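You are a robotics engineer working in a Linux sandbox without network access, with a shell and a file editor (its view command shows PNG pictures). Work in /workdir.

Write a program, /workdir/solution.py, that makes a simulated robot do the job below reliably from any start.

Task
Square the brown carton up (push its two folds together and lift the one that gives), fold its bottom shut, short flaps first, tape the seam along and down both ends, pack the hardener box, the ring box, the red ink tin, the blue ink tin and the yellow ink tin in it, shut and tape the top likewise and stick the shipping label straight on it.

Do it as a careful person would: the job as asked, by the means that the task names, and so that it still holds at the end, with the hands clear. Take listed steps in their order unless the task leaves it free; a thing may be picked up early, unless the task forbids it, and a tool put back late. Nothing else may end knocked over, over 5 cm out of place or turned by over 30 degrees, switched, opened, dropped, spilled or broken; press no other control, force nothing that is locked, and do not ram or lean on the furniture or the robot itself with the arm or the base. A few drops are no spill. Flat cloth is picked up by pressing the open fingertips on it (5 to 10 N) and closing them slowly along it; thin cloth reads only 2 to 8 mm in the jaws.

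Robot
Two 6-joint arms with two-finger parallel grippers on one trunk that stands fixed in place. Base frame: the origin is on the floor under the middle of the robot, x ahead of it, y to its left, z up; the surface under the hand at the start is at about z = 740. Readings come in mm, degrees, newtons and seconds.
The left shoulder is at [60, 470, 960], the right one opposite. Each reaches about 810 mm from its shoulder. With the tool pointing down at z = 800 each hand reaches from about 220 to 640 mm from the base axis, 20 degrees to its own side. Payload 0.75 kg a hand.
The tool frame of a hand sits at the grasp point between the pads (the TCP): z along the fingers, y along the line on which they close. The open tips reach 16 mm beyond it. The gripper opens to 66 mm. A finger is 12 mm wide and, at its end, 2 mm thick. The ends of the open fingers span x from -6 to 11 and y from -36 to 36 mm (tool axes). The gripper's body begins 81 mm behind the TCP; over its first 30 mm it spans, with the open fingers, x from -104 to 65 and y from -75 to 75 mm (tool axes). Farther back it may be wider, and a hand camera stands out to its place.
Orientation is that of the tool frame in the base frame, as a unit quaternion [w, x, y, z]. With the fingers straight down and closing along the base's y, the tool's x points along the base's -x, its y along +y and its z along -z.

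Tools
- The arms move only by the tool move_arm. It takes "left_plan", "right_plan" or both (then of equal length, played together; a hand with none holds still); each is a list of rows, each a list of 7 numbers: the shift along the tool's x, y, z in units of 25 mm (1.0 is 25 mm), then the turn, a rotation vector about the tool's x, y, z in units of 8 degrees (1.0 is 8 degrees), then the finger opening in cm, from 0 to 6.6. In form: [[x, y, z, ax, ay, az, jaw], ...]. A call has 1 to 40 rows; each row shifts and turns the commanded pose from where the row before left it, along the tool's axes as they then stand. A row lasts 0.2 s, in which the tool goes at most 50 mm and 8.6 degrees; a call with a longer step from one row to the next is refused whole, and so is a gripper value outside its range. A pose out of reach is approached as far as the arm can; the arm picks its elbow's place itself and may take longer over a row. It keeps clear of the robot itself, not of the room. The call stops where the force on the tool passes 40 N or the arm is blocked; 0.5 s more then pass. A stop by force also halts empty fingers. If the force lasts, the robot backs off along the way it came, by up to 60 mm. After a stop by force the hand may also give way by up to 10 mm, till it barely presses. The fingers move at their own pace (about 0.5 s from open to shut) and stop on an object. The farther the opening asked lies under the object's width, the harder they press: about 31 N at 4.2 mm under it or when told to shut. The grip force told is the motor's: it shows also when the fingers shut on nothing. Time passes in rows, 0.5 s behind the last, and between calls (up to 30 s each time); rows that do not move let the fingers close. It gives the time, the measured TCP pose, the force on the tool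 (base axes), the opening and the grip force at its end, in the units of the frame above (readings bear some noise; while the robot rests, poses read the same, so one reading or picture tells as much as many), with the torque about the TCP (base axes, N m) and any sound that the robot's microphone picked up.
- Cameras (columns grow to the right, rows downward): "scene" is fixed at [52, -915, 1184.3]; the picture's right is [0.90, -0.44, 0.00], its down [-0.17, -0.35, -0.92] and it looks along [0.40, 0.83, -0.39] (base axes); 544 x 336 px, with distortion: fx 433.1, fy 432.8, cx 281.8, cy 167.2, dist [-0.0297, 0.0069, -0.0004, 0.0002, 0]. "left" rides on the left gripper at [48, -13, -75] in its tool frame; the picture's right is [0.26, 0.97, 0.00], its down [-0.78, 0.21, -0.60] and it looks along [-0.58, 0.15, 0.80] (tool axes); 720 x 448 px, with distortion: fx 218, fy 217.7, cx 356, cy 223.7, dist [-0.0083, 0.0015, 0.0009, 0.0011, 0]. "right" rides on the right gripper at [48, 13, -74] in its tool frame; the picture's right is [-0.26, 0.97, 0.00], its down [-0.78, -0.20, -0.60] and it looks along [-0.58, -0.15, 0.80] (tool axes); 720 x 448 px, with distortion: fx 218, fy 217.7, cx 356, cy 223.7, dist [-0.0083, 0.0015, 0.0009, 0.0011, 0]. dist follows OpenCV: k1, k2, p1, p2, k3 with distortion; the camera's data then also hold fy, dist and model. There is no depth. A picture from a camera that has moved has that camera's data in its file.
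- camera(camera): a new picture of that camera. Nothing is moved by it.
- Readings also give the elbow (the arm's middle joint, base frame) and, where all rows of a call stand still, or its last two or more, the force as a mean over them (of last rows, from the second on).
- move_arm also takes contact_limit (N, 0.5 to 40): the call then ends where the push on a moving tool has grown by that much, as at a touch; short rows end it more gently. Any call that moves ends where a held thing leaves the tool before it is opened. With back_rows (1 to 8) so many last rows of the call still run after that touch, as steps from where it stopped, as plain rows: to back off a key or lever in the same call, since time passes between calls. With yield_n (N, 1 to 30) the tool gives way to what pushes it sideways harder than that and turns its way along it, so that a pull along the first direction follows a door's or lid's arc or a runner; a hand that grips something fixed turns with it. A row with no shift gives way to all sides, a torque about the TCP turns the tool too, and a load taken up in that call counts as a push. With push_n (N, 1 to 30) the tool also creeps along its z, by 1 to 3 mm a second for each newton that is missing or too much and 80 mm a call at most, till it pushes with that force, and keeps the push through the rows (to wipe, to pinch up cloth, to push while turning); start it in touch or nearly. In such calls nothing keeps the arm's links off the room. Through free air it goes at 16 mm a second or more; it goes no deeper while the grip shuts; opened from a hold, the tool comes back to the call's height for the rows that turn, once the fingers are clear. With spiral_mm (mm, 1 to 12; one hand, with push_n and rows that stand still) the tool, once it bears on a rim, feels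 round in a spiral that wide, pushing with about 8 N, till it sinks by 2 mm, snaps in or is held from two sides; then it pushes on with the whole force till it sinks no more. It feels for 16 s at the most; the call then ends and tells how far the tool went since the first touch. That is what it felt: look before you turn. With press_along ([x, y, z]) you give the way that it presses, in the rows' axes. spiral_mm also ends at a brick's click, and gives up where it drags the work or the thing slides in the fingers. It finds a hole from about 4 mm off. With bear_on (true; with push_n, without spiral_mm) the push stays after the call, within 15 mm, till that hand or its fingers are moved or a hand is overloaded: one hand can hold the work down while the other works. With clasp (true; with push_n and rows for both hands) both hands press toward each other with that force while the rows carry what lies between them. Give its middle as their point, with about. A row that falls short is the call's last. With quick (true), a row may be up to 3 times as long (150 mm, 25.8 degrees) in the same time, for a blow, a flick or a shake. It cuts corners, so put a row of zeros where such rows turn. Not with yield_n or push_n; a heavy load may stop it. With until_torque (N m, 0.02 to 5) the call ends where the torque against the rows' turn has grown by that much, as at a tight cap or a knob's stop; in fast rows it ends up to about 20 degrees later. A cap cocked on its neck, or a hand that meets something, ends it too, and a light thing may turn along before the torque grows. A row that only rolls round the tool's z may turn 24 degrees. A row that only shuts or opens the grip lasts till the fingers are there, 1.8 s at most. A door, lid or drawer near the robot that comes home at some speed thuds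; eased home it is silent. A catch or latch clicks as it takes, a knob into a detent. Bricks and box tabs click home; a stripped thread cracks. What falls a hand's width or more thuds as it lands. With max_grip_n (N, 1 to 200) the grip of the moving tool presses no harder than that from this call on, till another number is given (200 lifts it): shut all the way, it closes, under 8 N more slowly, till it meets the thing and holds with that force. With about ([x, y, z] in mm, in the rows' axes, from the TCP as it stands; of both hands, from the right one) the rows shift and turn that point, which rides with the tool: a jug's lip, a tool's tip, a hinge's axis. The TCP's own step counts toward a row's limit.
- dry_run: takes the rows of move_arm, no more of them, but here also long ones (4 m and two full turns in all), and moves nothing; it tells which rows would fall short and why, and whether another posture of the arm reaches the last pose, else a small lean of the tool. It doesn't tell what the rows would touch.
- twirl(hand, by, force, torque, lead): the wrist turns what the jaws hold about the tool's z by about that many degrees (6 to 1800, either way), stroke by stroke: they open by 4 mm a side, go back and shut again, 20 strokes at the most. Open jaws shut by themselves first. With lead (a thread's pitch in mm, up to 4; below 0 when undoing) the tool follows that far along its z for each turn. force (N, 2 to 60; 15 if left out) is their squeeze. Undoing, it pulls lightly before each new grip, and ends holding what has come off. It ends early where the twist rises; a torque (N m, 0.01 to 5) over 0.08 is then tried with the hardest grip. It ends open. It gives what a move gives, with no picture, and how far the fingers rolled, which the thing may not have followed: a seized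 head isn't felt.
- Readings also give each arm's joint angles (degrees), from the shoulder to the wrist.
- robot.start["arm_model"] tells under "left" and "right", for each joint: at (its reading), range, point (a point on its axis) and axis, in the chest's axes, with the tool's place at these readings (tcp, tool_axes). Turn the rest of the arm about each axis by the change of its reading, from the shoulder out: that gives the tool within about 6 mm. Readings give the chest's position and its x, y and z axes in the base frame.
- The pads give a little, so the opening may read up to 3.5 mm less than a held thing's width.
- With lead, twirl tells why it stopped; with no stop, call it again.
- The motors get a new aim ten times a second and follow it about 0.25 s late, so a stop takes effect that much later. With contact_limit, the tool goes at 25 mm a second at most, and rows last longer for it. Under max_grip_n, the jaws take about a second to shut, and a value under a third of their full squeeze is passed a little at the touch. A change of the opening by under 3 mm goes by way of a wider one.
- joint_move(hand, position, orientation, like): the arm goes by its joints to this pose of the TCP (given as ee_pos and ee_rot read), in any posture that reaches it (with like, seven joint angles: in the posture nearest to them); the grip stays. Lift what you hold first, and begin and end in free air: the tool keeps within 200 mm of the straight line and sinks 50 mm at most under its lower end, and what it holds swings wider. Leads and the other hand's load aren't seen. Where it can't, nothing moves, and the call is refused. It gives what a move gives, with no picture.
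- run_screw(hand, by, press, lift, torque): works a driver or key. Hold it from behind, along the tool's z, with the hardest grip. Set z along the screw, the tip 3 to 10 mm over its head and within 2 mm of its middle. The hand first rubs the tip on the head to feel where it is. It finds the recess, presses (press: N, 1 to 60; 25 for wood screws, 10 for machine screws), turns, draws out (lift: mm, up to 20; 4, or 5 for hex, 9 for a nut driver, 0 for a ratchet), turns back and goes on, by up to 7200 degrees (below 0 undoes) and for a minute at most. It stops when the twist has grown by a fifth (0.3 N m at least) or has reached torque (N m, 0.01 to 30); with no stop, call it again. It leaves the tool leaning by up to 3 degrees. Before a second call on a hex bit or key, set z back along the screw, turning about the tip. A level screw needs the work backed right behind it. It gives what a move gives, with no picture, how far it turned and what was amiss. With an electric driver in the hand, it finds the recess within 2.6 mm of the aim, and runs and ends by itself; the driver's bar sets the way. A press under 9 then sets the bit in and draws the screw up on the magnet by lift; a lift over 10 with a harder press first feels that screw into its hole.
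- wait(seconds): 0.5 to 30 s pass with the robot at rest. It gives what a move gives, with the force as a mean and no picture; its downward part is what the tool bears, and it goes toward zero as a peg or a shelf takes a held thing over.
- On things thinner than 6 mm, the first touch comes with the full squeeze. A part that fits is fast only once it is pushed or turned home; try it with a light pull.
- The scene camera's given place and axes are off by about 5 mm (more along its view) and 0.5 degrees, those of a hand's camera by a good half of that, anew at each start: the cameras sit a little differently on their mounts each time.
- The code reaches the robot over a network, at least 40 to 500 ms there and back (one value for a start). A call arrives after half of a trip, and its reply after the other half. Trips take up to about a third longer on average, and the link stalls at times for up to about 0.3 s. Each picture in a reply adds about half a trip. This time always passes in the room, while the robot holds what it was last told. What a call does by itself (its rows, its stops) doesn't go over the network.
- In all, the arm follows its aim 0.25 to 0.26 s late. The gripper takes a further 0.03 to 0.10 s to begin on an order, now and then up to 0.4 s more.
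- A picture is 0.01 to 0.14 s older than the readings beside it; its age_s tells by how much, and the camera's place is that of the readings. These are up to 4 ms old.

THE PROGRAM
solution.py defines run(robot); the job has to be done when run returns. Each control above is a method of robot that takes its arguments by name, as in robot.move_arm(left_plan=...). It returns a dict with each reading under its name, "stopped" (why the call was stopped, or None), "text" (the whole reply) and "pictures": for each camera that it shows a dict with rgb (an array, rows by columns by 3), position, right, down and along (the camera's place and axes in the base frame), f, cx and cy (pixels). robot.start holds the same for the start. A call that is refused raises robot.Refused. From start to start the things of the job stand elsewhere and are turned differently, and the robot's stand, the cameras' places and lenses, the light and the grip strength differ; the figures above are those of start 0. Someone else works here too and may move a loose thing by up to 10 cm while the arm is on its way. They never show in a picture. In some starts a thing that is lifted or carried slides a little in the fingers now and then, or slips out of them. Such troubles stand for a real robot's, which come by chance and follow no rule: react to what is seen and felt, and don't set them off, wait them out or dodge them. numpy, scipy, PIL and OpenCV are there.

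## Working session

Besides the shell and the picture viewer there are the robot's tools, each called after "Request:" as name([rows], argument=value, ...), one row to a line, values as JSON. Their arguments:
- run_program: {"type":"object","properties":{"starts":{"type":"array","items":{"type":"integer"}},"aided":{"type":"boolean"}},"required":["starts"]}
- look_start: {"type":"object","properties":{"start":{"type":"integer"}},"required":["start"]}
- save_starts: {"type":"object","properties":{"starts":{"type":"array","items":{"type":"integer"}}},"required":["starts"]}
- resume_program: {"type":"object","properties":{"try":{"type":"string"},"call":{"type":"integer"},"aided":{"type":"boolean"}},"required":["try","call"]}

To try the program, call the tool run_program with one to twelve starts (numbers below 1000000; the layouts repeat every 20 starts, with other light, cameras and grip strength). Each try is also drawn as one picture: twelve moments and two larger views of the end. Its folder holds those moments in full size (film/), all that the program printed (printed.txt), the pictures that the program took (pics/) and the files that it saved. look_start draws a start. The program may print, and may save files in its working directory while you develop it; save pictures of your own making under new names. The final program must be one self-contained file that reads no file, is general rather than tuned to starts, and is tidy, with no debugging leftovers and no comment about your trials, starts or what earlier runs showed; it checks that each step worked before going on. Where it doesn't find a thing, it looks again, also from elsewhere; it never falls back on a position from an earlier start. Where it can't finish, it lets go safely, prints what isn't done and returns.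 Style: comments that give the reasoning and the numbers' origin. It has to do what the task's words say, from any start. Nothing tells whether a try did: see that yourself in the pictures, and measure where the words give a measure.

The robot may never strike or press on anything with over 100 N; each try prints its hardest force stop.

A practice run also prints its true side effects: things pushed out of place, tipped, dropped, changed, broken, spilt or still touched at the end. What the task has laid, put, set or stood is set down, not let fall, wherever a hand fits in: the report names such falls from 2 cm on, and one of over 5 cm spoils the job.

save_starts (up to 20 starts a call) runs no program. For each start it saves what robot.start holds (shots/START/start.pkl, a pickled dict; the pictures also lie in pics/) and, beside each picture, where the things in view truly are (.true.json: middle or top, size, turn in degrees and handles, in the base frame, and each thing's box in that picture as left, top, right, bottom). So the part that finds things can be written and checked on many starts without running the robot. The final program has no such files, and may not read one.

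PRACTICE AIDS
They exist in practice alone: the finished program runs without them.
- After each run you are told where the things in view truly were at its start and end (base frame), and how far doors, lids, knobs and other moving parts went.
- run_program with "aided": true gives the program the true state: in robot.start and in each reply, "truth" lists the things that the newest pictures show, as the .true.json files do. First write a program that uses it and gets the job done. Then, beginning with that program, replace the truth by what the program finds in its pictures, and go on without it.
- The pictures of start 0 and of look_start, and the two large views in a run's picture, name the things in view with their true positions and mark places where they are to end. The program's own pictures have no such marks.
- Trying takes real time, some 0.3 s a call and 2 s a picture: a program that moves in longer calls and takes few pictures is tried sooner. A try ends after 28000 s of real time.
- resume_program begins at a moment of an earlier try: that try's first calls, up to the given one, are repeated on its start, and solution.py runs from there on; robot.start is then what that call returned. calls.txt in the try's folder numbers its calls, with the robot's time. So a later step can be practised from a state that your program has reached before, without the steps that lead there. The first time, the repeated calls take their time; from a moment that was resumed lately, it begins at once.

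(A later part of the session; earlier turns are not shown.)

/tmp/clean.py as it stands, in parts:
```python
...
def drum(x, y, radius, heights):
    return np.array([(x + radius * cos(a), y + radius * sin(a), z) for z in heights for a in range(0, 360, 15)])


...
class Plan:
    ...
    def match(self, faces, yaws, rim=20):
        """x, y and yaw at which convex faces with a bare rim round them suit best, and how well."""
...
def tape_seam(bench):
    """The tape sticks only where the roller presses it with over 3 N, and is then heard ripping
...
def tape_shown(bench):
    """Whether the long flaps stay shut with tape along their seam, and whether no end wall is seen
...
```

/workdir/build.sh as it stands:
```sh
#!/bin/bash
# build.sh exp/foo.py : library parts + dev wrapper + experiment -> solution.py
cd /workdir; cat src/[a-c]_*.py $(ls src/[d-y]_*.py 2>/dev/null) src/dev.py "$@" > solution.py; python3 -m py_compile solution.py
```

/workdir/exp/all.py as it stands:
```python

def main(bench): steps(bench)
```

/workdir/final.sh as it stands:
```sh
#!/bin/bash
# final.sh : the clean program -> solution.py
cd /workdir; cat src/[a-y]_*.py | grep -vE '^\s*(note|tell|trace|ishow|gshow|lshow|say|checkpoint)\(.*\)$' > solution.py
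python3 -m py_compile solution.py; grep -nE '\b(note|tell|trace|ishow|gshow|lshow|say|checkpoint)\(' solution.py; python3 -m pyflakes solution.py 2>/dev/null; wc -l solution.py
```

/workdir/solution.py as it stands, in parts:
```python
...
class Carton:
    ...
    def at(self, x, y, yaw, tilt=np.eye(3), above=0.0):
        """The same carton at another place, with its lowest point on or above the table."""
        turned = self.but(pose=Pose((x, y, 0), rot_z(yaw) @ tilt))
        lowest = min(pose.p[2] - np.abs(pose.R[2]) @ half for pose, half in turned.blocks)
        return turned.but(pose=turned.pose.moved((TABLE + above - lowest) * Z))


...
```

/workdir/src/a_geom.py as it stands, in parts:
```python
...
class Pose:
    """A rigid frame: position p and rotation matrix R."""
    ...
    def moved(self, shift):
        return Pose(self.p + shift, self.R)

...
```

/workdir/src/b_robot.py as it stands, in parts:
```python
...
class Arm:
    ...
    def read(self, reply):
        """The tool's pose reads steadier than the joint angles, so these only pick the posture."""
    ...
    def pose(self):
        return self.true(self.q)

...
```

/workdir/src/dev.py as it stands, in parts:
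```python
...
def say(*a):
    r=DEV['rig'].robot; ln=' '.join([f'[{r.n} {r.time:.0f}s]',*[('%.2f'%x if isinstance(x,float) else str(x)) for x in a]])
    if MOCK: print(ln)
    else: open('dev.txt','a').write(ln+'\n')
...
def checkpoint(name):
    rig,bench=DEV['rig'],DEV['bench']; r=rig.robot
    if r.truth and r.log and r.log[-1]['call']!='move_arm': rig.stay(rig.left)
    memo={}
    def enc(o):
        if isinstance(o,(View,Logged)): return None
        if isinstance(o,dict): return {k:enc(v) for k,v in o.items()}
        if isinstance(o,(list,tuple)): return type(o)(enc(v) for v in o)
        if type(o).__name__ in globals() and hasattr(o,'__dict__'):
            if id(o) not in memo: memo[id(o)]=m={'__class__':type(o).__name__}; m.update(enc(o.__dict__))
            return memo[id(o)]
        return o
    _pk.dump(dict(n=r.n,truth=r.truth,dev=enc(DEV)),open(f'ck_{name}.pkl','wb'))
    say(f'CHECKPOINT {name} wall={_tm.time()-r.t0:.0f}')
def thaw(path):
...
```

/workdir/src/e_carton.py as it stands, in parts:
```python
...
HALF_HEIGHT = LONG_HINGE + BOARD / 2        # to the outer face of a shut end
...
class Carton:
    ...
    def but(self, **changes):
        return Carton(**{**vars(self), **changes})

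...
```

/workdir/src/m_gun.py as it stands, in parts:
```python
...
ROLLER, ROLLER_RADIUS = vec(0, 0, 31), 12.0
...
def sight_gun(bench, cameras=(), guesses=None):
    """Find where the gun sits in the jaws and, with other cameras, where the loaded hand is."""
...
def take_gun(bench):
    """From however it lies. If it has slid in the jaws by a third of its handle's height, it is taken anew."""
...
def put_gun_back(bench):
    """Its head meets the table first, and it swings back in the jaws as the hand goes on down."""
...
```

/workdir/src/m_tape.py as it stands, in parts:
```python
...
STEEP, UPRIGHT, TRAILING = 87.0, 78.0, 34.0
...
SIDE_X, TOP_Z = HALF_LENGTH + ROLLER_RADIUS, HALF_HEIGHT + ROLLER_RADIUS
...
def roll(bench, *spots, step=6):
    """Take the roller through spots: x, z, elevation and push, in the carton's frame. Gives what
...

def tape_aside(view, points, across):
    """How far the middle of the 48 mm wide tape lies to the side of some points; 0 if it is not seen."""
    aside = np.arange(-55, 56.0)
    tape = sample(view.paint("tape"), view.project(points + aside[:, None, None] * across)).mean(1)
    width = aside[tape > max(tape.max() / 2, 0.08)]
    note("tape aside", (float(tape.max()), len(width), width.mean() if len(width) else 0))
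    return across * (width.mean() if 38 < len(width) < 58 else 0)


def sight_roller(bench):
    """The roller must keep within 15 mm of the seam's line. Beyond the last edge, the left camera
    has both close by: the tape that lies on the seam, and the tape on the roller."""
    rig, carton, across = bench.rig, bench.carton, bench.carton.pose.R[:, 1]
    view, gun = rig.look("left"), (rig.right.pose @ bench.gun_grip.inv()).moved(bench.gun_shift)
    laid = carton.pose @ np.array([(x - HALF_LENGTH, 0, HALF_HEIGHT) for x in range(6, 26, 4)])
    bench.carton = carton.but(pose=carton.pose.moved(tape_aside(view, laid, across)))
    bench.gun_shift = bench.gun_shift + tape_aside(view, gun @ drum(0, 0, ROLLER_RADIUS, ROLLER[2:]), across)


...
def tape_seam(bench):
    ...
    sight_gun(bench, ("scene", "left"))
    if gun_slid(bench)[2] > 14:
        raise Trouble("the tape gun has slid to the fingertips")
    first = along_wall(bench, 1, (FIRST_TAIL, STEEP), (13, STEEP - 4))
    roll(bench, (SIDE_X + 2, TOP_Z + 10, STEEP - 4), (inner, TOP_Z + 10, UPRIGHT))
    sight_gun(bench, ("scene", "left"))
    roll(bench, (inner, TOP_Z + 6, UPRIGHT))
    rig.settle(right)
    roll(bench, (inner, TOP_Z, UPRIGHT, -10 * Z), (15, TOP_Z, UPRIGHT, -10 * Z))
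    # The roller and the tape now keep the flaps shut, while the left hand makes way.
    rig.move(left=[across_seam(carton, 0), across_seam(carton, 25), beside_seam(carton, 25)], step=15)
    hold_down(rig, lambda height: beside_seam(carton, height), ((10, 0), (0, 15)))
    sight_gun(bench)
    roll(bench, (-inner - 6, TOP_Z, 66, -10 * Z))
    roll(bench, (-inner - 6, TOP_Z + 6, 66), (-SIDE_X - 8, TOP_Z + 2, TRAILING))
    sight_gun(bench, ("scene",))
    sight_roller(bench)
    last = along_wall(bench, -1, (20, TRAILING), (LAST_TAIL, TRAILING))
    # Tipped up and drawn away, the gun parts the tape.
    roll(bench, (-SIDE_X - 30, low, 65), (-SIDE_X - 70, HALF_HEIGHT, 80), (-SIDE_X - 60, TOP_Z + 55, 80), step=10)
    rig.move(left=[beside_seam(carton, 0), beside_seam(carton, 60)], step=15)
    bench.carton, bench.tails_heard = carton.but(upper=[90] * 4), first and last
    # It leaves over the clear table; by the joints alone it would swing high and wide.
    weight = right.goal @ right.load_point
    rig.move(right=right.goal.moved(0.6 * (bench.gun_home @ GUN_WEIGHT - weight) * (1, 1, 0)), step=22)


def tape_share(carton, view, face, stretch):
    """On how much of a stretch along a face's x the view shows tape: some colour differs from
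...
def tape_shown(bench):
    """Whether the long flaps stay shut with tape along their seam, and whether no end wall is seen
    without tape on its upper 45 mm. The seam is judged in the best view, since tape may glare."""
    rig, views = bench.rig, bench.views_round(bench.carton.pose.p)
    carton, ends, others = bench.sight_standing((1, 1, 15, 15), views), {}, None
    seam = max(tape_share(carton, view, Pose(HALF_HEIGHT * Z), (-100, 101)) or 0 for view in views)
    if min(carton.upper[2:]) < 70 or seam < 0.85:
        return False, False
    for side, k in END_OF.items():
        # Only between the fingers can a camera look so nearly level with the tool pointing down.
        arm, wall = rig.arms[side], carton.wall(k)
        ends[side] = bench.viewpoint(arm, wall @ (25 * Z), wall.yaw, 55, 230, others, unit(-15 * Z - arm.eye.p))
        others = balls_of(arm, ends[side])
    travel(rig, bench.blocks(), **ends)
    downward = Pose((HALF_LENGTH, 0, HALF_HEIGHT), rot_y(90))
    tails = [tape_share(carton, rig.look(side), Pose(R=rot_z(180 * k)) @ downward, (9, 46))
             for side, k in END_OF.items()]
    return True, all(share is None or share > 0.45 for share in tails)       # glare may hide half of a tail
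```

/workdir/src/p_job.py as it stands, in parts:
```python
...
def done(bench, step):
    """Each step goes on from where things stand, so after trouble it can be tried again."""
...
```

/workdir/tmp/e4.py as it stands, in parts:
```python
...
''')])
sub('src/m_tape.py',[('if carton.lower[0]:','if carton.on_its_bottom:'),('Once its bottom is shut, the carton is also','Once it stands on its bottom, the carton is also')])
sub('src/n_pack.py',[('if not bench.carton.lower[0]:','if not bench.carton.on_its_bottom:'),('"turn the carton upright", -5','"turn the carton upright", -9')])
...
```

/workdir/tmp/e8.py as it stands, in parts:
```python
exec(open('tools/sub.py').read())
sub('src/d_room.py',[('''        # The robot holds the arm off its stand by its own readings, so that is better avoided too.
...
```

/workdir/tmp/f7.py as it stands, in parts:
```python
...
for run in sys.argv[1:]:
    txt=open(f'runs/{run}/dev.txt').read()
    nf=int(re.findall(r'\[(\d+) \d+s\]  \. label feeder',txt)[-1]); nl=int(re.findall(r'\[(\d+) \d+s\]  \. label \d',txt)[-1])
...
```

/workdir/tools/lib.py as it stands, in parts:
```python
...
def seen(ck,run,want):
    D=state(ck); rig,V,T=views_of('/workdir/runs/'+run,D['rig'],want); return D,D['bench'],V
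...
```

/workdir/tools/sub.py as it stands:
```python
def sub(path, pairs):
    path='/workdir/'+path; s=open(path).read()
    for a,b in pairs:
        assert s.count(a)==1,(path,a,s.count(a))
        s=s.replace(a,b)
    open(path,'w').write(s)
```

```bash
cd /workdir && cat > /tmp/ed.py <<'EOF'
exec(open('tools/sub.py').read())
sub('src/m_tape.py',[
('''def tape_aside(view, points, across):
    """How far the middle of the 48 mm wide tape lies to the side of some points; 0 if it is not seen."""
''','''def tape_aside(view, points, across, least):
    """How far the middle of the 48 mm wide tape lies to the side of some points; None if it is not
    seen beside at least that share of them."""
'''),
('max(tape.max() / 2, 0.08)]','max(tape.max() / 2, least)]'),
('''    return across * (width.mean() if 38 < len(width) < 58 else 0)
''','''    return width.mean() if 38 < len(width) < 58 else None
'''),
('''    has both close by: the tape that lies on the seam, and the tape on the roller."""
''','''    has both close by: the tape that lies on the seam, and the tape on the roller. Gives whether
    tape is seen on the seam's last 22 mm."""
'''),
('''    bench.carton = carton.but(pose=carton.pose.moved(tape_aside(view, laid, across)))
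    bench.gun_shift = bench.gun_shift + tape_aside(view, gun @ drum(0, 0, ROLLER_RADIUS, ROLLER[2:]), across)
''','''    on_seam = tape_aside(view, laid, across, 0.5)
    on_roller = tape_aside(view, gun @ drum(0, 0, ROLLER_RADIUS, ROLLER[2:]), across, 0.08)
    bench.carton = carton.but(pose=carton.pose.moved(across * (on_seam or 0)))
    bench.gun_shift = bench.gun_shift + across * (on_roller or 0)
    return on_seam is not None


def over_last_edge(bench, reach):
    """Roll on to so far past the middle, and go over the edge. Gives whether the tape lies up to it."""
    roll(bench, (-reach, TOP_Z, 66, -10 * Z))
    roll(bench, (-reach, TOP_Z + 6, 66), (-SIDE_X - 8, TOP_Z + 2, TRAILING))
    sight_gun(bench, ("scene",))
    return sight_roller(bench)
'''),
('''    roll(bench, (inner, TOP_Z, UPRIGHT, -10 * Z), (15, TOP_Z, UPRIGHT, -10 * Z))
''','''    torn = "snap" in roll(bench, (inner, TOP_Z, UPRIGHT, -10 * Z), (15, TOP_Z, UPRIGHT, -10 * Z))
'''),
('''    roll(bench, (-inner - 6, TOP_Z, 66, -10 * Z))
    roll(bench, (-inner - 6, TOP_Z + 6, 66), (-SIDE_X - 8, TOP_Z + 2, TRAILING))
    sight_gun(bench, ("scene",))
    sight_roller(bench)
''','''    if not over_last_edge(bench, inner + 7):
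        # The roller has stopped short. So long a free span would tear at the edge.
        roll(bench, (-inner - 5, TOP_Z + 8, 66), (-inner - 5, TOP_Z, 66, -10 * Z))
        over_last_edge(bench, inner + 16)
'''),
('carton.but(upper=[90] * 4), first and last\n','carton.but(upper=[90] * 4), first and last and not torn\n'),
('''    """Whether the long flaps stay shut with tape along their seam, and whether no end wall is seen
    without tape on its upper 45 mm. The seam is judged in the best view, since tape may glare."""
''','''    """Whether the long flaps stay shut with tape along their seam; and whether it reaches both edges
    and no end wall is seen without it on its upper 45 mm. The seam is judged in the best view, since
    tape may glare."""
'''),
('''    seam = max(tape_share(carton, view, Pose(HALF_HEIGHT * Z), (-100, 101)) or 0 for view in views)
''','''    seam, *edges = (max(tape_share(carton, view, Pose(HALF_HEIGHT * Z), stretch) or 0 for view in views)
                    for stretch in ((-100, 101), (-108, -95), (96, 109)))
'''),
('''    return True, all(share is None or share > 0.45 for share in tails)       # glare may hide half of a tail''',
 '''    # Glare may hide half of a tail.
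    return True, min(edges) > 0.6 and all(share is None or share > 0.45 for share in tails)'''),
])
EOF
python3 /tmp/ed.py; grep -n "tape_aside" src/*.py; cat exp/ud2.py; cat tools/lib.py | head -80; ls runs | tail -40; ls runs/101_start103 | head -30
```

```text
src/m_tape.py:78:def tape_aside(view, points, across, least):
src/m_tape.py:95:    on_seam = tape_aside(view, laid, across, 0.5)
src/m_tape.py:96:    on_roller = tape_aside(view, gun @ drum(0, 0, ROLLER_RADIUS, ROLLER[2:]), across, 0.08)
RESUME='104_start152/ck_flipped.pkl'

def main(bench):
    for tin in bench.tins:
        say('SET', tin.name, tin.pose.p)
        tin.pose = on_table(*(tin.pose.p[:2] + (30, -50)), 0)
        try:
            bench.find(tin)
            for k in range(4):
                say('NOW', tin.name, tin.pose.p, tin.pose.R[:, 2])
                if upright(tin.pose): break
                pick(bench, tin, (0, 15)); put_aside(bench)
            bench.find(tin); say('END', tin.name, tin.pose.p, tin.pose.R[:, 2]); print(tin.name, upright(tin.pose), k)
        except Trouble as t:
            say('TROUBLE', str(t)); print(t); let_go(bench)
            if bench.in_hand: return
import pickle,sys,glob,json,os
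for _f in sorted(glob.glob('/workdir/src/[a-y]_*.py')): exec(compile(open(_f).read(),_f,'exec'))
np.set_printoptions(precision=1,suppress=True,linewidth=200)
def load(run):
    d=pickle.load(open(run+'/log.pkl','rb'))
    return d['start'],d['log']
def pic(run,e):
    (c,p),=e['reply']['pictures'].items()
    return c,dict(p,rgb=cv2.imread(run+'/'+p['file'])[:,:,::-1])
def aims(st,L):
    """yield (entry, {side:(q,q_aim)}) for the move calls of a whole (not resumed) run"""
    A={s:forward(s,np.delete(st[s+'_joint angles'],2)) for s in SIDES}
    for e in L:
        if e['call']!='move_arm': continue
        r=e['reply'];o={}
        for s in SIDES:
            q=np.delete(r[s+'_joint angles'],2)
            for row in e['kw'].get(s+'_plan',[]): A[s]=A[s]@Pose(vec(*row[:3])*25,from_rotvec(vec(*row[3:6])*8))
            if r['stopped']: A[s]=forward(s,q)
            o[s]=(q,inverse(s,A[s],q))
        yield e,o
def survey_dir(s): return f'/workdir/runs/{40+s//10:03d}_start{s}'
def all_truth(st,L):
    T={}
    for r in [st]+[e['reply'] for e in L]:
        for t in r.get('truth',[]): T[(t['name'],tuple(t['centre'])) if t['name']=='ink tin' else t['name']]=t
    return T
class _Still:
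    def __init__(self,st): self.start=st
def views_of(run,rig=None,want=None):
    st,L=load(run); rig=rig or Rig(_Still(st)); out=[]
    for a in rig.arms.values(): a.read(st)
    for e in L:
        if e['call']=='camera':
            if want is None or e['n'] in want:
                c,p=pic(run,e); v=View(rig,c,p); v.n=e['n']; v.truth=e['reply'].get('truth'); out.append(v)
        elif 'left_joint angles' in e['reply']:
            for a in rig.arms.values(): a.read(e['reply']); a.jaw=a.width
    return rig,out,all_truth(st,L)
def grid(ims,cols):
    h=max(i.shape[0] for i in ims); w=max(i.shape[1] for i in ims); M=np.zeros((h*-(-len(ims)//cols),w*cols,3),np.uint8)
    for k,i in enumerate(ims): M[k//cols*h:k//cols*h+i.shape[0],k%cols*w:k%cols*w+i.shape[1]]=i if i.ndim==3 else i[...,None]
    return M
def show(ims,cols,sc=1,name='/workdir/tmp/m.png'):
    cv2.imwrite(name,cv2.resize(grid(ims,cols),None,fx=sc,fy=sc,interpolation=cv2.INTER_AREA)[:,:,::-1])
def calibrated(s):
    rig,V,T=views_of(survey_dir(s)); d=pickle.load(open(f'/workdir/tmp/cal{s}.pkl','rb')); rig.white=d['white']
    for k,a in rig.arms.items(): a.offsets,a.sag,b=d['cal'][k]; a.base=Pose(*b)
    for k,m in d['mounts'].items(): rig.mounts[k]=Pose(*m)
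    for v in V: v.place()
    return rig,V,T,d['flat']
def drawn(v,parts,blocks=(),reach=4,crop=None,z=2):
    im=cv2.resize(v.rgb,None,fx=z,fy=z,interpolation=cv2.INTER_CUBIC); allp=[]
    for paint,solids in parts:
        o=Outline(v,solids,paint,reach,blocks); at=v.project(o.points(np.vstack(solids)))
        for a,e,op,f in zip(at,o.edge,o.open,o.found):
            if op: cv2.circle(im,tuple(np.int32(np.round((a+.5)*z-.5))),1,(0,255,0) if f and np.linalg.norm(a-e)<2 else (255,0,255),-1); allp.append(a)
    if crop:
        c=np.mean(allp,0) if allp else vec(360,224); x=int(np.clip(c[0]-crop/2,0,v.width-crop)*z); y=int(np.clip(c[1]-crop/2,0,v.height-crop)*z)
        im=im[y:y+int(crop*z),x:x+int(crop*z)]
    return im
def state(path):
    g=globals(); src=open('/workdir/src/dev.py').read(); g['_pk']=pickle
    exec(src[src.index('def thaw'):src.index('def gauge')],g)
    return thaw(path)[1]
def seen(ck,run,want):
    D=state(ck); rig,V,T=views_of('/workdir/runs/'+run,D['rig'],want); return D,D['bench'],V
def unrolled(v,c):
    s,y=np.meshgrid(np.arange(-215,215.),np.arange(83,-84.,-1)); over=np.maximum(np.abs(s)-HALF_LENGTH,0)
    P=c.pose@np.stack([np.clip(s,-HALF_LENGTH,HALF_LENGTH),y,HALF_HEIGHT-over],-1); N=np.where(over[...,None]>0,np.sign(s)[...,None]*X,Z)@c.pose.R.T
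    im=sample(v.rgb,v.project(P))*(((v.pose.p-P)*N).sum(-1)>0)[...,None]; im=np.uint8(255*(im/255)**0.7)
    im[83,::4]=im[59,::8]=im[107,::8]=255
    for k in (-164,-114,114,164): im[::4,215+k]=255
    return im
def note(*a,**k): pass
def tell(*a,**k): pass
def latest(name,pat='runs/[01]*'):
    import re; out={}
    for p in sorted(glob.glob(f'/workdir/{pat}/ck_{name}.pkl')):
        if int(p.split('/')[3][:3])>=88: out[int(re.search(r'start(\d+)',p).group(1))%20]=p[len('/workdir/runs/'):]
102_start145
102_start146
102_start147
102_start148
102_start149
102_start150
102_start151
103_start152
103_start153
103_start154
103_start155
103_start156
103_start157
103_start158
103_start159
103_start160
103_start161
103_start162
103_start163
104_start124
104_start152
104_start153
105_start152
106_start152
107_start152
108_start152
109_start152
109_start153
109_start164
109_start165
109_start166
109_start167
109_start168
109_start169
109_start170
109_start171
109_start172
109_start173
110_start147
110_start167
c002_left.png
c003_right.png
c005_left.png
c006_right.png
c008_left.png
c009_right.png
c011_left.png
c012_right.png
c014_left.png
c015_right.png
c017_left.png
c018_right.png
c020_left.png
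c021_right.png
c023_left.png
c024_right.png
c025_scene.png
c027_left.png
c029_left.png
c034_left.png
c042_left.png
c046_left.png
c051_left.png
c061_left.png
c064_left.png
c070_left.png
c080_left.png
c084_left.png
c091_left.png
c101_left.png
```

```bash
cd /workdir && grep -n "RESUME" -B3 -A12 src/dev.py | head -90; grep CHECKPOINT runs/110_start147/dev.txt; grep -l "RESUME *= *{" exp/*.py | head -3
```

```text
31-    def dump(self):
32-        _pk.dump(dict(start={k:v for k,v in self.start.items()},log=self.log),open('log.pkl','wb'))
33-np.set_printoptions(precision=1,suppress=True,linewidth=200)
34:DEV={}; MOCK=False; RESUME=None
35-def say(*a):
36-    r=DEV['rig'].robot; ln=' '.join([f'[{r.n} {r.time:.0f}s]',*[('%.2f'%x if isinstance(x,float) else str(x)) for x in a]])
37-    if MOCK: print(ln)
38-    else: open('dev.txt','a').write(ln+'\n')
39-def note(what,vals):
40-    say(' .',what,*[f'P{v.p.round()}z{v.R[:,2].round(2).tolist()}y{v.yaw:.0f}' if isinstance(v,Pose) else v.round() if isinstance(v,np.ndarray) and v.size>3 else v for v in vals if isinstance(v,(Pose,np.ndarray,float,int,str))])
41-def checkpoint(name):
42-    rig,bench=DEV['rig'],DEV['bench']; r=rig.robot
43-    if r.truth and r.log and r.log[-1]['call']!='move_arm': rig.stay(rig.left)
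44-    memo={}
45-    def enc(o):
46-        if isinstance(o,(View,Logged)): return None
--
83-        s+=' W '+now('left wall')+'/'+now('right wall')+' B '+' '.join(now(k+' bottom flap') for k in ('left','right','front','back'))+' T '+' '.join(now(k+' top flap') for k in ('left','right','front','back'))
84-    say(s)
85-def run(robot):
86:    if RESUME:
87:        d,dev=thaw(RESUME); DEV.update(dev); rig=DEV['rig']; rig.robot=Logged(robot,d['n']); rig.robot.truth={**d['truth'],**rig.robot.truth}
88-    else:
89-        DEV['rig']=rig=Rig(Logged(robot)); DEV['bench']=Bench(rig)
90-    b=DEV['bench']; fresh=Bench(rig)
91-    for t,f in zip([b.gun,b.feeder,b.leaflet,*b.items],[fresh.gun,fresh.feeder,fresh.leaflet,*fresh.items]): vars(t).update({k:v for k,v in vars(f).items() if k!='pose'})
92-    b.gun.__class__=TapeGun
93-    for t in b.tins: t.__class__=InkTin
94-    for k,v in vars(fresh).items(): vars(b).setdefault(k,v)
95-    try: main(DEV['bench'])
96-    except Exception:
97-        import traceback; tb='\n'.join(l for l in traceback.format_exc().split('\n') if not l.startswith('    '))[-600:]; MOCK or print(tb); say(tb)
98-    finally: rig.robot.dump()
99-def gshow(tag,cams='scene'):
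[25 46s] CHECKPOINT survey wall=53
[127 223s] CHECKPOINT clear wall=169
[159 300s] CHECKPOINT square wall=240
[184 360s] CHECKPOINT stood wall=288
[202 399s] CHECKPOINT short wall=324
[229 446s] CHECKPOINT long wall=359
[307 612s] CHECKPOINT taped wall=512
[333 698s] CHECKPOINT upright wall=590
[355 742s] CHECKPOINT flared wall=620
[481 960s] CHECKPOINT packed wall=779
[499 1000s] CHECKPOINT short2 wall=820
[526 1046s] CHECKPOINT long2 wall=854
[606 1218s] CHECKPOINT taped2 wall=1011
[641 1289s] CHECKPOINT label wall=1072
[654 1324s] CHECKPOINT pressed wall=1097
[654 1324s] CHECKPOINT tidy wall=1097
```

```bash
cd /workdir && cat > exp/te1.py <<'EOF'
_run=run
def run(robot):
    global RESUME
    RESUME='110_start167/ck_long2.pkl' if robot.start['time']>900 else '110_start147/ck_long.pkl'
    _run(robot)
_over=over_last_edge
def over_last_edge(bench, reach):
    # 167: stop short on purpose; 147: a false alarm
    if '167' in RESUME:
        ok=_over(bench, reach-5 if reach<112 else reach)
    else:
        ok=_over(bench, reach) and False
    say('OVER', reach, ok)
    return ok
def main(bench):
    print(done(bench, tape_end))
    checkpoint('taped')
EOF
./build.sh exp/te1.py
```

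```text
(no output)
```

Request:
resume_program(try="110_start167", call=576)

```text
start 167: the program ran to its end; ended at 1276 s after 86 calls; force stops 0; side effects: none; picture: runs/111_start167/film.png
truly, at the start (base frame, mm): brown carton middle [289.0, -205.0, 742.0], turned -62.0 degrees; hardener box middle [343.0, 114.0, 756.0], turned -18.0 degrees; brown carton inside top [249.0, -225.0, 823.0], turned -62.0 degrees; ring box middle [349.0, 8.0, 752.0], turned 50.0 degrees; ink tin middle [244.0, 2.0, 760.0], turned -32.0 degrees; ink tin middle [232.0, 141.0, 760.0], turned -4.0 degrees; ink tin middle [460.0, 165.0, 760.0], turned 34.0 degrees; shipping label middle [513.0, 24.0, 815.0], turned -104.0 degrees; brown carton back top flap middle [444.0, -304.0, 751.0], turned to 0.0 degrees (shut 90.0, open 0.0); brown carton right top flap middle [455.0, -332.0, 745.0], turned to -0.0 degrees (shut 90.0, open 0.0); brown carton back wall middle [363.0, -346.0, 751.0], turned to 178.0 degrees (shut 90.0, open 0.0); brown carton right wall middle [377.0, -373.0, 745.0], turned to 2.0 degrees (shut 90.0, open 0.0); brown carton front top flap middle [370.0, -162.0, 742.0], turned to 0.0 degrees (shut 90.0, open 0.0); brown carton left top flap middle [352.0, -137.0, 748.0], turned to 0.0 degrees (shut 90.0, open 0.0); label feeder middle [538.0, 18.0, 777.0], turned -104.0 degrees; brown carton back bottom flap middle [282.0, -389.0, 751.0], turned to 0.0 degrees (shut 90.0, open 0.0)
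truly, at the end (base frame, mm): brown carton middle [331.0, -163.0, 792.0], turned 154.0 degrees; shipping label middle [513.0, 24.0, 815.0], turned -104.0 degrees; brown carton right wall middle [268.0, -40.0, 792.0], turned to 90.7 degrees (shut 90.0, open 0.0); brown carton left top flap middle [433.0, -120.0, 836.0], turned to 94.6 degrees (shut 90.0, open 0.0); brown carton left wall middle [469.0, -139.0, 792.0], turned to 90.7 degrees (shut 90.0, open 0.0); brown carton right top flap middle [304.0, -59.0, 834.0], turned to 97.5 degrees (shut 90.0, open 0.0); carton leaflet middle [725.0, -162.0, 873.0], turned -90.0 degrees; brown carton back top flap middle [387.0, -53.0, 843.0], turned to 90.5 degrees (shut 90.0, open 0.0); brown carton front top flap middle [349.0, -126.0, 843.0], turned to 90.5 degrees (shut 90.0, open 0.0); label feeder middle [538.0, 18.0, 777.0], turned -104.0 degrees; brown carton back wall middle [405.0, -17.0, 792.0], turned to 89.3 degrees (shut 90.0, open 0.0); brown carton front bottom flap middle [349.0, -126.0, 742.0], turned to 90.0 degrees (shut 90.0, open 0.0)
truly, parts that move: brown carton back top flap turns from 90 (shut) to 0 (open) degrees: 0 at the start, -55.4 to 90.6 on the way, 90.5 at the end; brown carton right top flap turns from 90 (shut) to 0 (open) degrees: -0 at the start, -0 to 160.8 on the way, 97.5 at the end; brown carton back wall turns from 90 (shut) to 0 (open) degrees: 178 at the start, 45 to 178 on the way, 89.3 at the end; brown carton right wall turns from 90 (shut) to 0 (open) degrees: 2 at the start, 2 to 135 on the way, 90.7 at the end; brown carton front top flap turns from 90 (shut) to 0 (open) degrees: 0 at the start, -52.4 to 90.7 on the way, 90.5 at the end; brown carton left top flap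 turns from 90 (shut) to 0 (open) degrees: 0 at the start, 0 to 146.3 on the way, 94.6 at the end; brown carton back bottom flap turns from 90 (shut) to 0 (open) degrees: 0 at the start, -1.4 to 90.6 on the way, 90 at the end; brown carton left wall turns from 90 (shut) to 0 (open) degrees: 2 at the start, 2 to 135 on the way, 90.7 at the end
True
```

```bash
cd /workdir; cat runs/111_start167/dev.txt | cut -c1-200 | grep -v "work\|look" | tail -70
```

```text
[579 1108s]  . tape gun 0.70 [-0.4 -0.3  0. ]
[590 1125s]  . gun in hand 0.95 [-205.6   32.5   24.1] 50.09 [137.4  34.9 152.5] [-9.9 -4.2  0.7]
[595 1138s]  . carton still 0.85 [-0.3 -0.6  0.2]
[604 1147s]  . gun in hand 0.59 [-206.6   32.    24.3] 51.59 [133.4  31.3 158. ] [-4.2 -1.1  2.1]
[605 1151s] [132.  -2.  87.]: L err[ 0.1  0.4 -0.1] F[-2.  5. 25.] w64 R err[  8.4 -19.1  11.2] F[ 1.  0. -6.] w22
[608 1155s] heard rip, snap, rip
[608 1155s] [126.  -2.  87.]: L err[ 0.2  0.4 -0. ] F[-1.  5. 24.] w64 R err[-0.2 -2.4  0.7] F[-1. -4. -5.] w23
[609 1159s] heard snap, rip, rip
[609 1159s] [126.  39.  83.]: L err[ 0.2  0.4 -0. ] F[-1.  5. 24.] w64 R err[ 0.3 -2.8 -4.8] F[ 4. -2. -7.] w23
[610 1161s] [128.  39.  83.]: L err[ 0.2  0.4 -0. ] F[-3.  4. 23.] w64 R err[ 1.4 -4.3 -1.2] F[ 7.  4. -3.] w22
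[611 1165s] [102.  74.  78.]: L err[ 0.2  0.3 -0.1] F[-3.  6. 24.] w64 R err[ 2.  -5.6  0.2] F[ 7.  4. -2.] w22
[614 1165s]  . gun in hand 0.74 [-209.2   32.3   24.3] 52.39 [133.   30.8 162. ] [-4.6  1.   2.5]
[615 1167s] [102.  70.  78.]: L err[ 0.2  0.3 -0.1] F[-2.  5. 23.] w64 R err[ 2.1 -6.2  0.9] F[-3. -2. -8.] w22
[618 1174s] heard rip, rip, rip
[618 1174s] [15. 64. 78.]: L err[ 0.3  0.2 -0.1] F[-1.  3. 22.] w64 R err[ 4.7 -3.  -0.1] F[4. 3. 6.] w22
[619 1180s] heard rip
[622 1182s]  . gun in hand 0.70 [-206.9   33.9   22.8] 51.88 [134.2  28.3 158.8] [-4.6  1.   2.5]
[623 1189s] heard rip, rip, rip
[623 1189s] [-104.   64.   66.]: L err[ 0.1  1.4 -1.2] F[-2.  5. 23.] w65 R err[ 4.7  0.2 -3.6] F[ 1. -4.  2.] w23
[624 1195s] [-134.   66.   34.]: L err[ 0.1  1.3 -1.2] F[-2.  4. 23.] w65 R err[-0.5  2.3 -1. ] F[ 1. -6. -4.] w22
[626 1195s]  . gun in hand 0.75 [-209.7   32.2   24.2] 53.95 [128.6  34.7 165.3] [-7.7  0.3  2.5]
[627 1195s]  . tape aside 0.66 2 -1.50
[627 1195s]  . tape aside 0.50 49 -1.00
[627 1195s] OVER 108.50 False
[628 1203s] heard rip
[628 1203s] [-106.   64.   66.]: L err[ 0.2  1.2 -1.2] F[-2.  4. 22.] w65 R err[-0.1  1.7 -1.3] F[-1.  2.  7.] w22
[629 1204s] [-118.   64.   66.]: L err[ 0.2  1.2 -1.2] F[-2.  5. 23.] w65 R err[ 4.1  0.8 -3.3] F[ 0. -4.  2.] w22
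[630 1210s] [-134.   66.   34.]: L err[ 0.2  1.1 -1.2] F[-2.  4. 22.] w65 R err[-1.2  2.4 -0.8] F[ 1. -6. -4.] w22
[632 1210s]  . gun in hand 0.72 [-210.    32.1   24.6] 53.35 [130.5  34.4 164.2] [-8.4 -1.6  2.4]
[633 1210s]  . tape aside 1.00 47 -2.00
[633 1210s]  . tape aside 0.48 49 0.00
[633 1210s] OVER 117.50 True
[634 1214s] [-132.   32.   34.]: L err[ 0.2  1.1 -1.2] F[-2.  4. 22.] w65 R err[ 0.5  2.9 -1.4] F[ 0.  1. -2.] w22
[637 1218s] heard rip
[637 1218s] [-126.   32.   34.]: L err[ 0.7  0.7 -1.3] F[-2.  2. 21.] w65 R err[-1.2  1.9  0.6] F[-5.  3. -3.] w24
[638 1222s] heard rip, snap, rip
[638 1222s] [-126.  -12.   34.]: L err[ 0.8  0.5 -1.4] F[-2.  2. 20.] w65 R err[-2.   1.5  2.4] F[-6.  4. -2.] w24
[639 1223s] heard rip
[639 1223s] [-128.  -12.   34.]: L err[ 0.7  0.5 -1.3] F[-2.  4. 21.] w65 R err[ 5.8 -0.4 -1. ] F[-1.  6. -6.] w24
[640 1230s] heard snap
[640 1230s] [-186.  119.   80.]: L err[ 0.8  0.5 -1.3] F[-2.  3. 21.] w65 R err[-6.2 -1.4  4.6] F[-2. -1. -7.] w23
[647 1252s]  . gun in hand 0.92 [-213.    32.1   22.7] 56.62 [124.4  34.3 172.6] [-8.4 -1.6  2.4]
[649 1258s] gun down: L err[4.1 0.6 3.4] F[ 0. -1. -0.] w66 R err[10.4 -2.1  1.1] F[-2.  1.  0.] w22
[650 1259s] gun eased: L err[4.  0.3 3.7] F[ 2. -2. -1.] w66 R err[ 7.2  4.3 -4.4] F[-5.  2. 10.] w22
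[654 1263s]  . tape gun 0.64 [14.6 -2.4  0. ]
[659 1271s]  . carton 0.88 [376. -90. -26.  -1.  90.  90.  84.  84.]
[659 1271s] seen: L err[-0.3  1.9  2.1] F[ 2. -4.  1.] w66 R err[-4.2 -0.3  1.8] F[ 0.  0. -3.] w66
[659 1271s]  . tape left 0.59 [70. 72. 72. 72. 70. 69. 67. 65. 60. 57. 53. 47. 36.]
[659 1271s]  . tape right 0.82 [81. 80. 80. 79. 78. 75. 76. 72. 74. 74. 71. 72. 72.]
[659 1271s]  . tape left 0.70 [32. 36. 70. 70.]
[659 1271s]  . tape right 0.74 [90. 81. 81. 78.]
[659 1271s]  . tape left 0.49 [39. 37. 39. 47.]
[659 1271s]  . tape right 0.84 [73. 73. 75. 62.]
[661 1275s]  . tape left 0.81 [28.  9. 11. 13. 12. 14. 17. 26. 26. 27.]
[662 1275s]  . tape right 0.63 [12. 16. 12. 13. 12. 11. 11. 10. 12. 10.]
[662 1275s] CHECKPOINT taped wall=184
```

```bash
cd /workdir && cat > tools/edges_check.py <<'EOF'
import re
exec(open('tools/lib.py').read())
from multiprocessing import Pool
def one(a):
    run,name=a
    try:
        L=open(f'runs/{run}/dev.txt').read().splitlines()
        i=[k for k,l in enumerate(L) if f'CHECKPOINT {name} ' in l][0]
        j=max(k for k in range(i) if ' seen: ' in L[k]); n=int(re.match(r'\[(\d+)',L[j]).group(1))
        D,b,V=seen(f'{run}/ck_{name}.pkl',run,set(range(n-2,n+1)))
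        return run,name,[round(float(max(tape_share(b.carton,v,Pose(HALF_HEIGHT*Z),s) or 0 for v in V)),2) for s in ((-100,101),(-108,-95),(96,109))]
    except Exception as e: return run,name,repr(e)[:60]
jobs=[(os.path.basename(r),n) for r in sorted(glob.glob('runs/10[01]_*')+glob.glob('runs/09[78]_*')) for n in ('taped','taped2')]
with Pool(4) as p:
    R=p.map(one,jobs)
print(len(R),'checked'); [print(r) for r in R if isinstance(r[2],str) or min(r[2])<1]
EOF
(timeout 200 python3 tools/edges_check.py > tmp/edges.txt 2>&1 &)
cat > exp/te2.py <<'EOF'
RESUME='110_start167/ck_long2.pkl'
_over=over_last_edge
def over_last_edge(bench, reach):
    ok=_over(bench, reach+8) and False
    say('OVER', reach, ok)
    return ok
def main(bench):
    take_gun(bench); tape_seam(bench); put_gun_back(bench); print(bench.tails_heard, tape_shown(bench))
    checkpoint('taped')
EOF
./build.sh exp/te2.py
```

```text
(no output)
```

Request:
resume_program(try="110_start167", call=576)

```text
start 167: the program ran to its end; ended at 1292 s after 93 calls; force stops 0; side effects: none; picture: runs/112_start167/film.png
truly, at the start (base frame, mm): brown carton middle [289.0, -205.0, 742.0], turned -62.0 degrees; hardener box middle [343.0, 114.0, 756.0], turned -18.0 degrees; brown carton inside top [249.0, -225.0, 823.0], turned -62.0 degrees; ring box middle [349.0, 8.0, 752.0], turned 50.0 degrees; ink tin middle [244.0, 2.0, 760.0], turned -32.0 degrees; ink tin middle [232.0, 141.0, 760.0], turned -4.0 degrees; ink tin middle [460.0, 165.0, 760.0], turned 34.0 degrees; shipping label middle [513.0, 24.0, 815.0], turned -104.0 degrees; brown carton back top flap middle [444.0, -304.0, 751.0], turned to 0.0 degrees (shut 90.0, open 0.0); brown carton right top flap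 middle [455.0, -332.0, 745.0], turned to -0.0 degrees (shut 90.0, open 0.0); brown carton back wall middle [363.0, -346.0, 751.0], turned to 178.0 degrees (shut 90.0, open 0.0); brown carton right wall middle [377.0, -373.0, 745.0], turned to 2.0 degrees (shut 90.0, open 0.0); brown carton front top flap middle [370.0, -162.0, 742.0], turned to 0.0 degrees (shut 90.0, open 0.0); brown carton left top flap middle [352.0, -137.0, 748.0], turned to 0.0 degrees (shut 90.0, open 0.0); label feeder middle [538.0, 18.0, 777.0], turned -104.0 degrees; brown carton back bottom flap middle [282.0, -389.0, 751.0], turned to 0.0 degrees (shut 90.0, open 0.0)
truly, at the end (base frame, mm): brown carton middle [331.0, -162.0, 792.0], turned 154.0 degrees; shipping label middle [513.0, 24.0, 815.0], turned -104.0 degrees; brown carton right wall middle [267.0, -40.0, 792.0], turned to 90.8 degrees (shut 90.0, open 0.0); brown carton left top flap middle [432.0, -120.0, 836.0], turned to 94.8 degrees (shut 90.0, open 0.0); brown carton left wall middle [468.0, -138.0, 792.0], turned to 90.8 degrees (shut 90.0, open 0.0); brown carton right top flap middle [303.0, -58.0, 834.0], turned to 97.5 degrees (shut 90.0, open 0.0); carton leaflet middle [725.0, -162.0, 873.0], turned -90.0 degrees; brown carton back top flap middle [387.0, -53.0, 843.0], turned to 90.5 degrees (shut 90.0, open 0.0); brown carton front top flap middle [348.0, -126.0, 843.0], turned to 90.5 degrees (shut 90.0, open 0.0); label feeder middle [538.0, 18.0, 777.0], turned -104.0 degrees; brown carton back wall middle [405.0, -16.0, 792.0], turned to 89.2 degrees (shut 90.0, open 0.0); brown carton front bottom flap middle [348.0, -126.0, 742.0], turned to 90.0 degrees (shut 90.0, open 0.0)
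truly, parts that move: brown carton back top flap turns from 90 (shut) to 0 (open) degrees: 0 at the start, 0 to 90.6 on the way, 90.5 at the end; brown carton right top flap turns from 90 (shut) to 0 (open) degrees: -0 at the start, -0 to 97.6 on the way, 97.5 at the end; brown carton back wall turns from 90 (shut) to 0 (open) degrees: 178 at the start, 89.2 to 178 on the way, 89.2 at the end; brown carton right wall turns from 90 (shut) to 0 (open) degrees: 2 at the start, 2 to 90.8 on the way, 90.8 at the end; brown carton front top flap turns from 90 (shut) to 0 (open) degrees: 0 at the start, 0 to 90.7 on the way, 90.5 at the end; brown carton left top flap turns from 90 (shut) to 0 (open) degrees: 0 at the start, 0 to 95.6 on the way, 94.8 at the end; brown carton back bottom flap turns from 90 (shut) to 0 (open) degrees: 0 at the start, 0 to 0 on the way, 0 at the end; brown carton left wall turns from 90 (shut) to 0 (open) degrees: 90.7 at the start, 90.7 to 90.8 on the way, 90.8 at the end
True (True, True)
```

```bash
cd /workdir; cat runs/112_start167/dev.txt | cut -c1-200 | grep -v "work\|look" | tail -44; cat tmp/edges.txt
```

```text
[622 1181s]  . gun in hand 0.71 [-214.3   31.2   19.5] 54.99 [132.6  28.3 169.4] [-7.4 -1.5  3.8]
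[623 1184s] [102.  70.  78.]: L err[ 0.5 -0.3  0.1] F[-2.  4. 22.] w64 R err[-0.8 -2.3  1.8] F[-4. -4. -7.] w22
[625 1190s] heard rip, rip, rip
[625 1190s] [15. 64. 78.]: L err[ 0.6 -0.3 -0. ] F[-2.  2. 22.] w64 R err[ 6.1 -3.2  0.7] F[4. 2. 7.] w22
[626 1195s] heard rip
[629 1198s]  . gun in hand 0.69 [-214.    33.5   21.8] 51.19 [141.2  32.1 161.4] [-7.4 -1.5  3.8]
[630 1205s] heard rip, rip, rip
[630 1205s] [-116.   64.   66.]: L err[-1.   0.6 -1.2] F[-2.  4. 22.] w65 R err[ 2.2  0.6 -7.3] F[ 0. -4.  1.] w23
[631 1211s] [-134.   66.   34.]: L err[-1.   0.6 -1.2] F[-2.  4. 22.] w65 R err[-1.1  1.6 -2.5] F[ 2. -5. -4.] w22
[633 1211s]  . gun in hand 0.68 [-212.9   32.4   18.7] 53.52 [135.8  31.8 164.6] [-8.4 -2.5  3.2]
[634 1211s]  . tape aside 1.00 35 4.00
[634 1211s]  . tape aside 0.48 47 -3.00
[634 1211s] OVER 108.50 False
[635 1218s] heard rip
[635 1218s] [-106.   64.   66.]: L err[-0.9  0.5 -1.3] F[-1.  4. 21.] w65 R err[1.  1.2 0.6] F[-1.  2.  8.] w22
[636 1220s] [-126.   64.   66.]: L err[-0.9  0.5 -1.3] F[-2.  4. 20.] w65 R err[ 5.7 -0.5 -2.7] F[ 1. -4.  2.] w22
[637 1226s] [-134.   66.   34.]: L err[-1.   0.4 -1.2] F[-2.  4. 21.] w65 R err[-0.5  1.1 -3.2] F[ 2. -8. -5.] w22
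[639 1226s]  . gun in hand 0.70 [-214.1   32.1   19.3] 54.12 [134.5  31.8 167.1] [-10.1  -6.4   3. ]
[640 1226s]  . tape aside 1.00 48 -1.50
[640 1226s]  . tape aside 0.49 48 2.50
[640 1226s] OVER 117.50 False
[641 1229s] [-132.   32.   34.]: L err[-0.9  0.5 -1.2] F[-2.  4. 21.] w65 R err[ 1.5  1.3 -4. ] F[ 0. -0. -3.] w22
[644 1234s] heard rip
[644 1234s] [-126.   32.   34.]: L err[-0.8  0.4 -1.2] F[-2.  3. 21.] w65 R err[-0.4  0.4  0.4] F[-5.  1. -3.] w24
[645 1237s] heard rip, snap, rip
[645 1237s] [-126.  -12.   34.]: L err[-0.7  0.3 -1.3] F[-2.  3. 21.] w65 R err[0.3 0.9 2.7] F[-6.  3. -2.] w24
[646 1239s] [-128.  -12.   34.]: L err[-0.8  0.2 -1.2] F[-1.  4. 22.] w65 R err[ 7.6 -0.7  0.8] F[ 0.  6. -6.] w23
[647 1245s] heard snap
[647 1245s] [-186.  119.   80.]: L err[-0.8  0.2 -1.2] F[-2.  3. 21.] w65 R err[-5.5 -1.2  7.9] F[-1. -4. -7.] w23
[654 1267s]  . gun in hand 0.87 [-213.8   33.7   15.5] 53.48 [139.2  35.6 162.6] [-9.  -4.1  3. ]
[656 1274s] gun down: L err[ 3.2 -1.8  5.2] F[ 1. -2. -1.] w66 R err[10.  -1.   1.3] F[-3.  0.  5.] w22
[657 1275s] gun eased: L err[ 3.3 -1.9  5.3] F[ 2. -1. -2.] w66 R err[10.3  2.9 -2. ] F[-7. -0. 14.] w22
[661 1278s]  . tape gun 0.64 [20.7 -4.6  0. ]
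[666 1286s]  . carton 0.89 [375. -89. -26.  -1.  90.  90.  84.  84.]
[666 1286s] seen: L err[-0.7  1.1  4.6] F[ 3. -3.  1.] w66 R err[-1.8 -0.2  3.8] F[-0. -0. -3.] w66
[666 1286s]  . tape left 0.59 [71. 71. 71. 69. 71. 68. 69. 64. 60. 58. 53. 48. 42.]
[666 1286s]  . tape right 0.82 [80. 80. 79. 79. 77. 78. 76. 74. 74. 75. 74. 71. 72.]
[666 1286s]  . tape left 0.71 [31. 34. 71. 70.]
[666 1286s]  . tape right 0.74 [90. 81. 80. 78.]
[666 1286s]  . tape left 0.49 [40. 41. 41. 45.]
[666 1286s]  . tape right 0.84 [75. 73. 70. 59.]
[668 1290s]  . tape left 0.81 [28. 11.  9. 15. 14. 19. 20. 26. 28. 29.]
[669 1290s]  . tape right 0.62 [14. 11. 12. 18. 13. 14. 13. 11. 10.  9.]
[669 1290s] CHECKPOINT taped wall=209
96 checked
('097_start81', 'taped2', "IndexError('list index out of range')")
('098_start90', 'taped', "IndexError('list index out of range')")
('098_start90', 'taped2', "IndexError('list index out of range')")
('098_start95', 'taped', "IndexError('list index out of range')")
('098_start95', 'taped2', "IndexError('list index out of range')")
```

```bash
cd /workdir && cat > /tmp/ed.py <<'EOF'
exec(open('tools/sub.py').read())
sub('src/m_tape.py',[('        # The roller has stopped short. So long a free span would tear at the edge.\n','        # The roller has stopped short or pressed too lightly. So long a free span would tear at the edge.\n')])
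exec(open('tools/lib.py').read())
D,b,V=seen('110_start167/ck_taped2.pkl','110_start167',{656,657,658})
c=b.carton.at(376,-90,-26)
print([round(float(max(tape_share(c,v,Pose(HALF_HEIGHT*Z),s) or 0 for v in V)),2) for s in ((-100,101),(-108,-95),(96,109))])
EOF
python3 /tmp/ed.py; ./build.sh exp/all.py; timeout 100 python3 tools/mock.py -q 3 | tail -3; ./final.sh; awk 'length>120' solution.py; python3 -m pyflakes solution.py 2>&1 | head; wc -l solution.py; grep -n "note(\|tell(\|say(\|trace(" solution.py | head; cp solution.py keep/clean_113.py; cp -r src keep/src_113
```

```text
[0.98, 0.25, 1.0]
    low: take blue ink tin 5.1
done
3 mock: robot time 854 s, 346 calls, 161 pics, cpu 76.7 s
3204 solution.py
python3.13: No module named pyflakes
3204 solution.py
```

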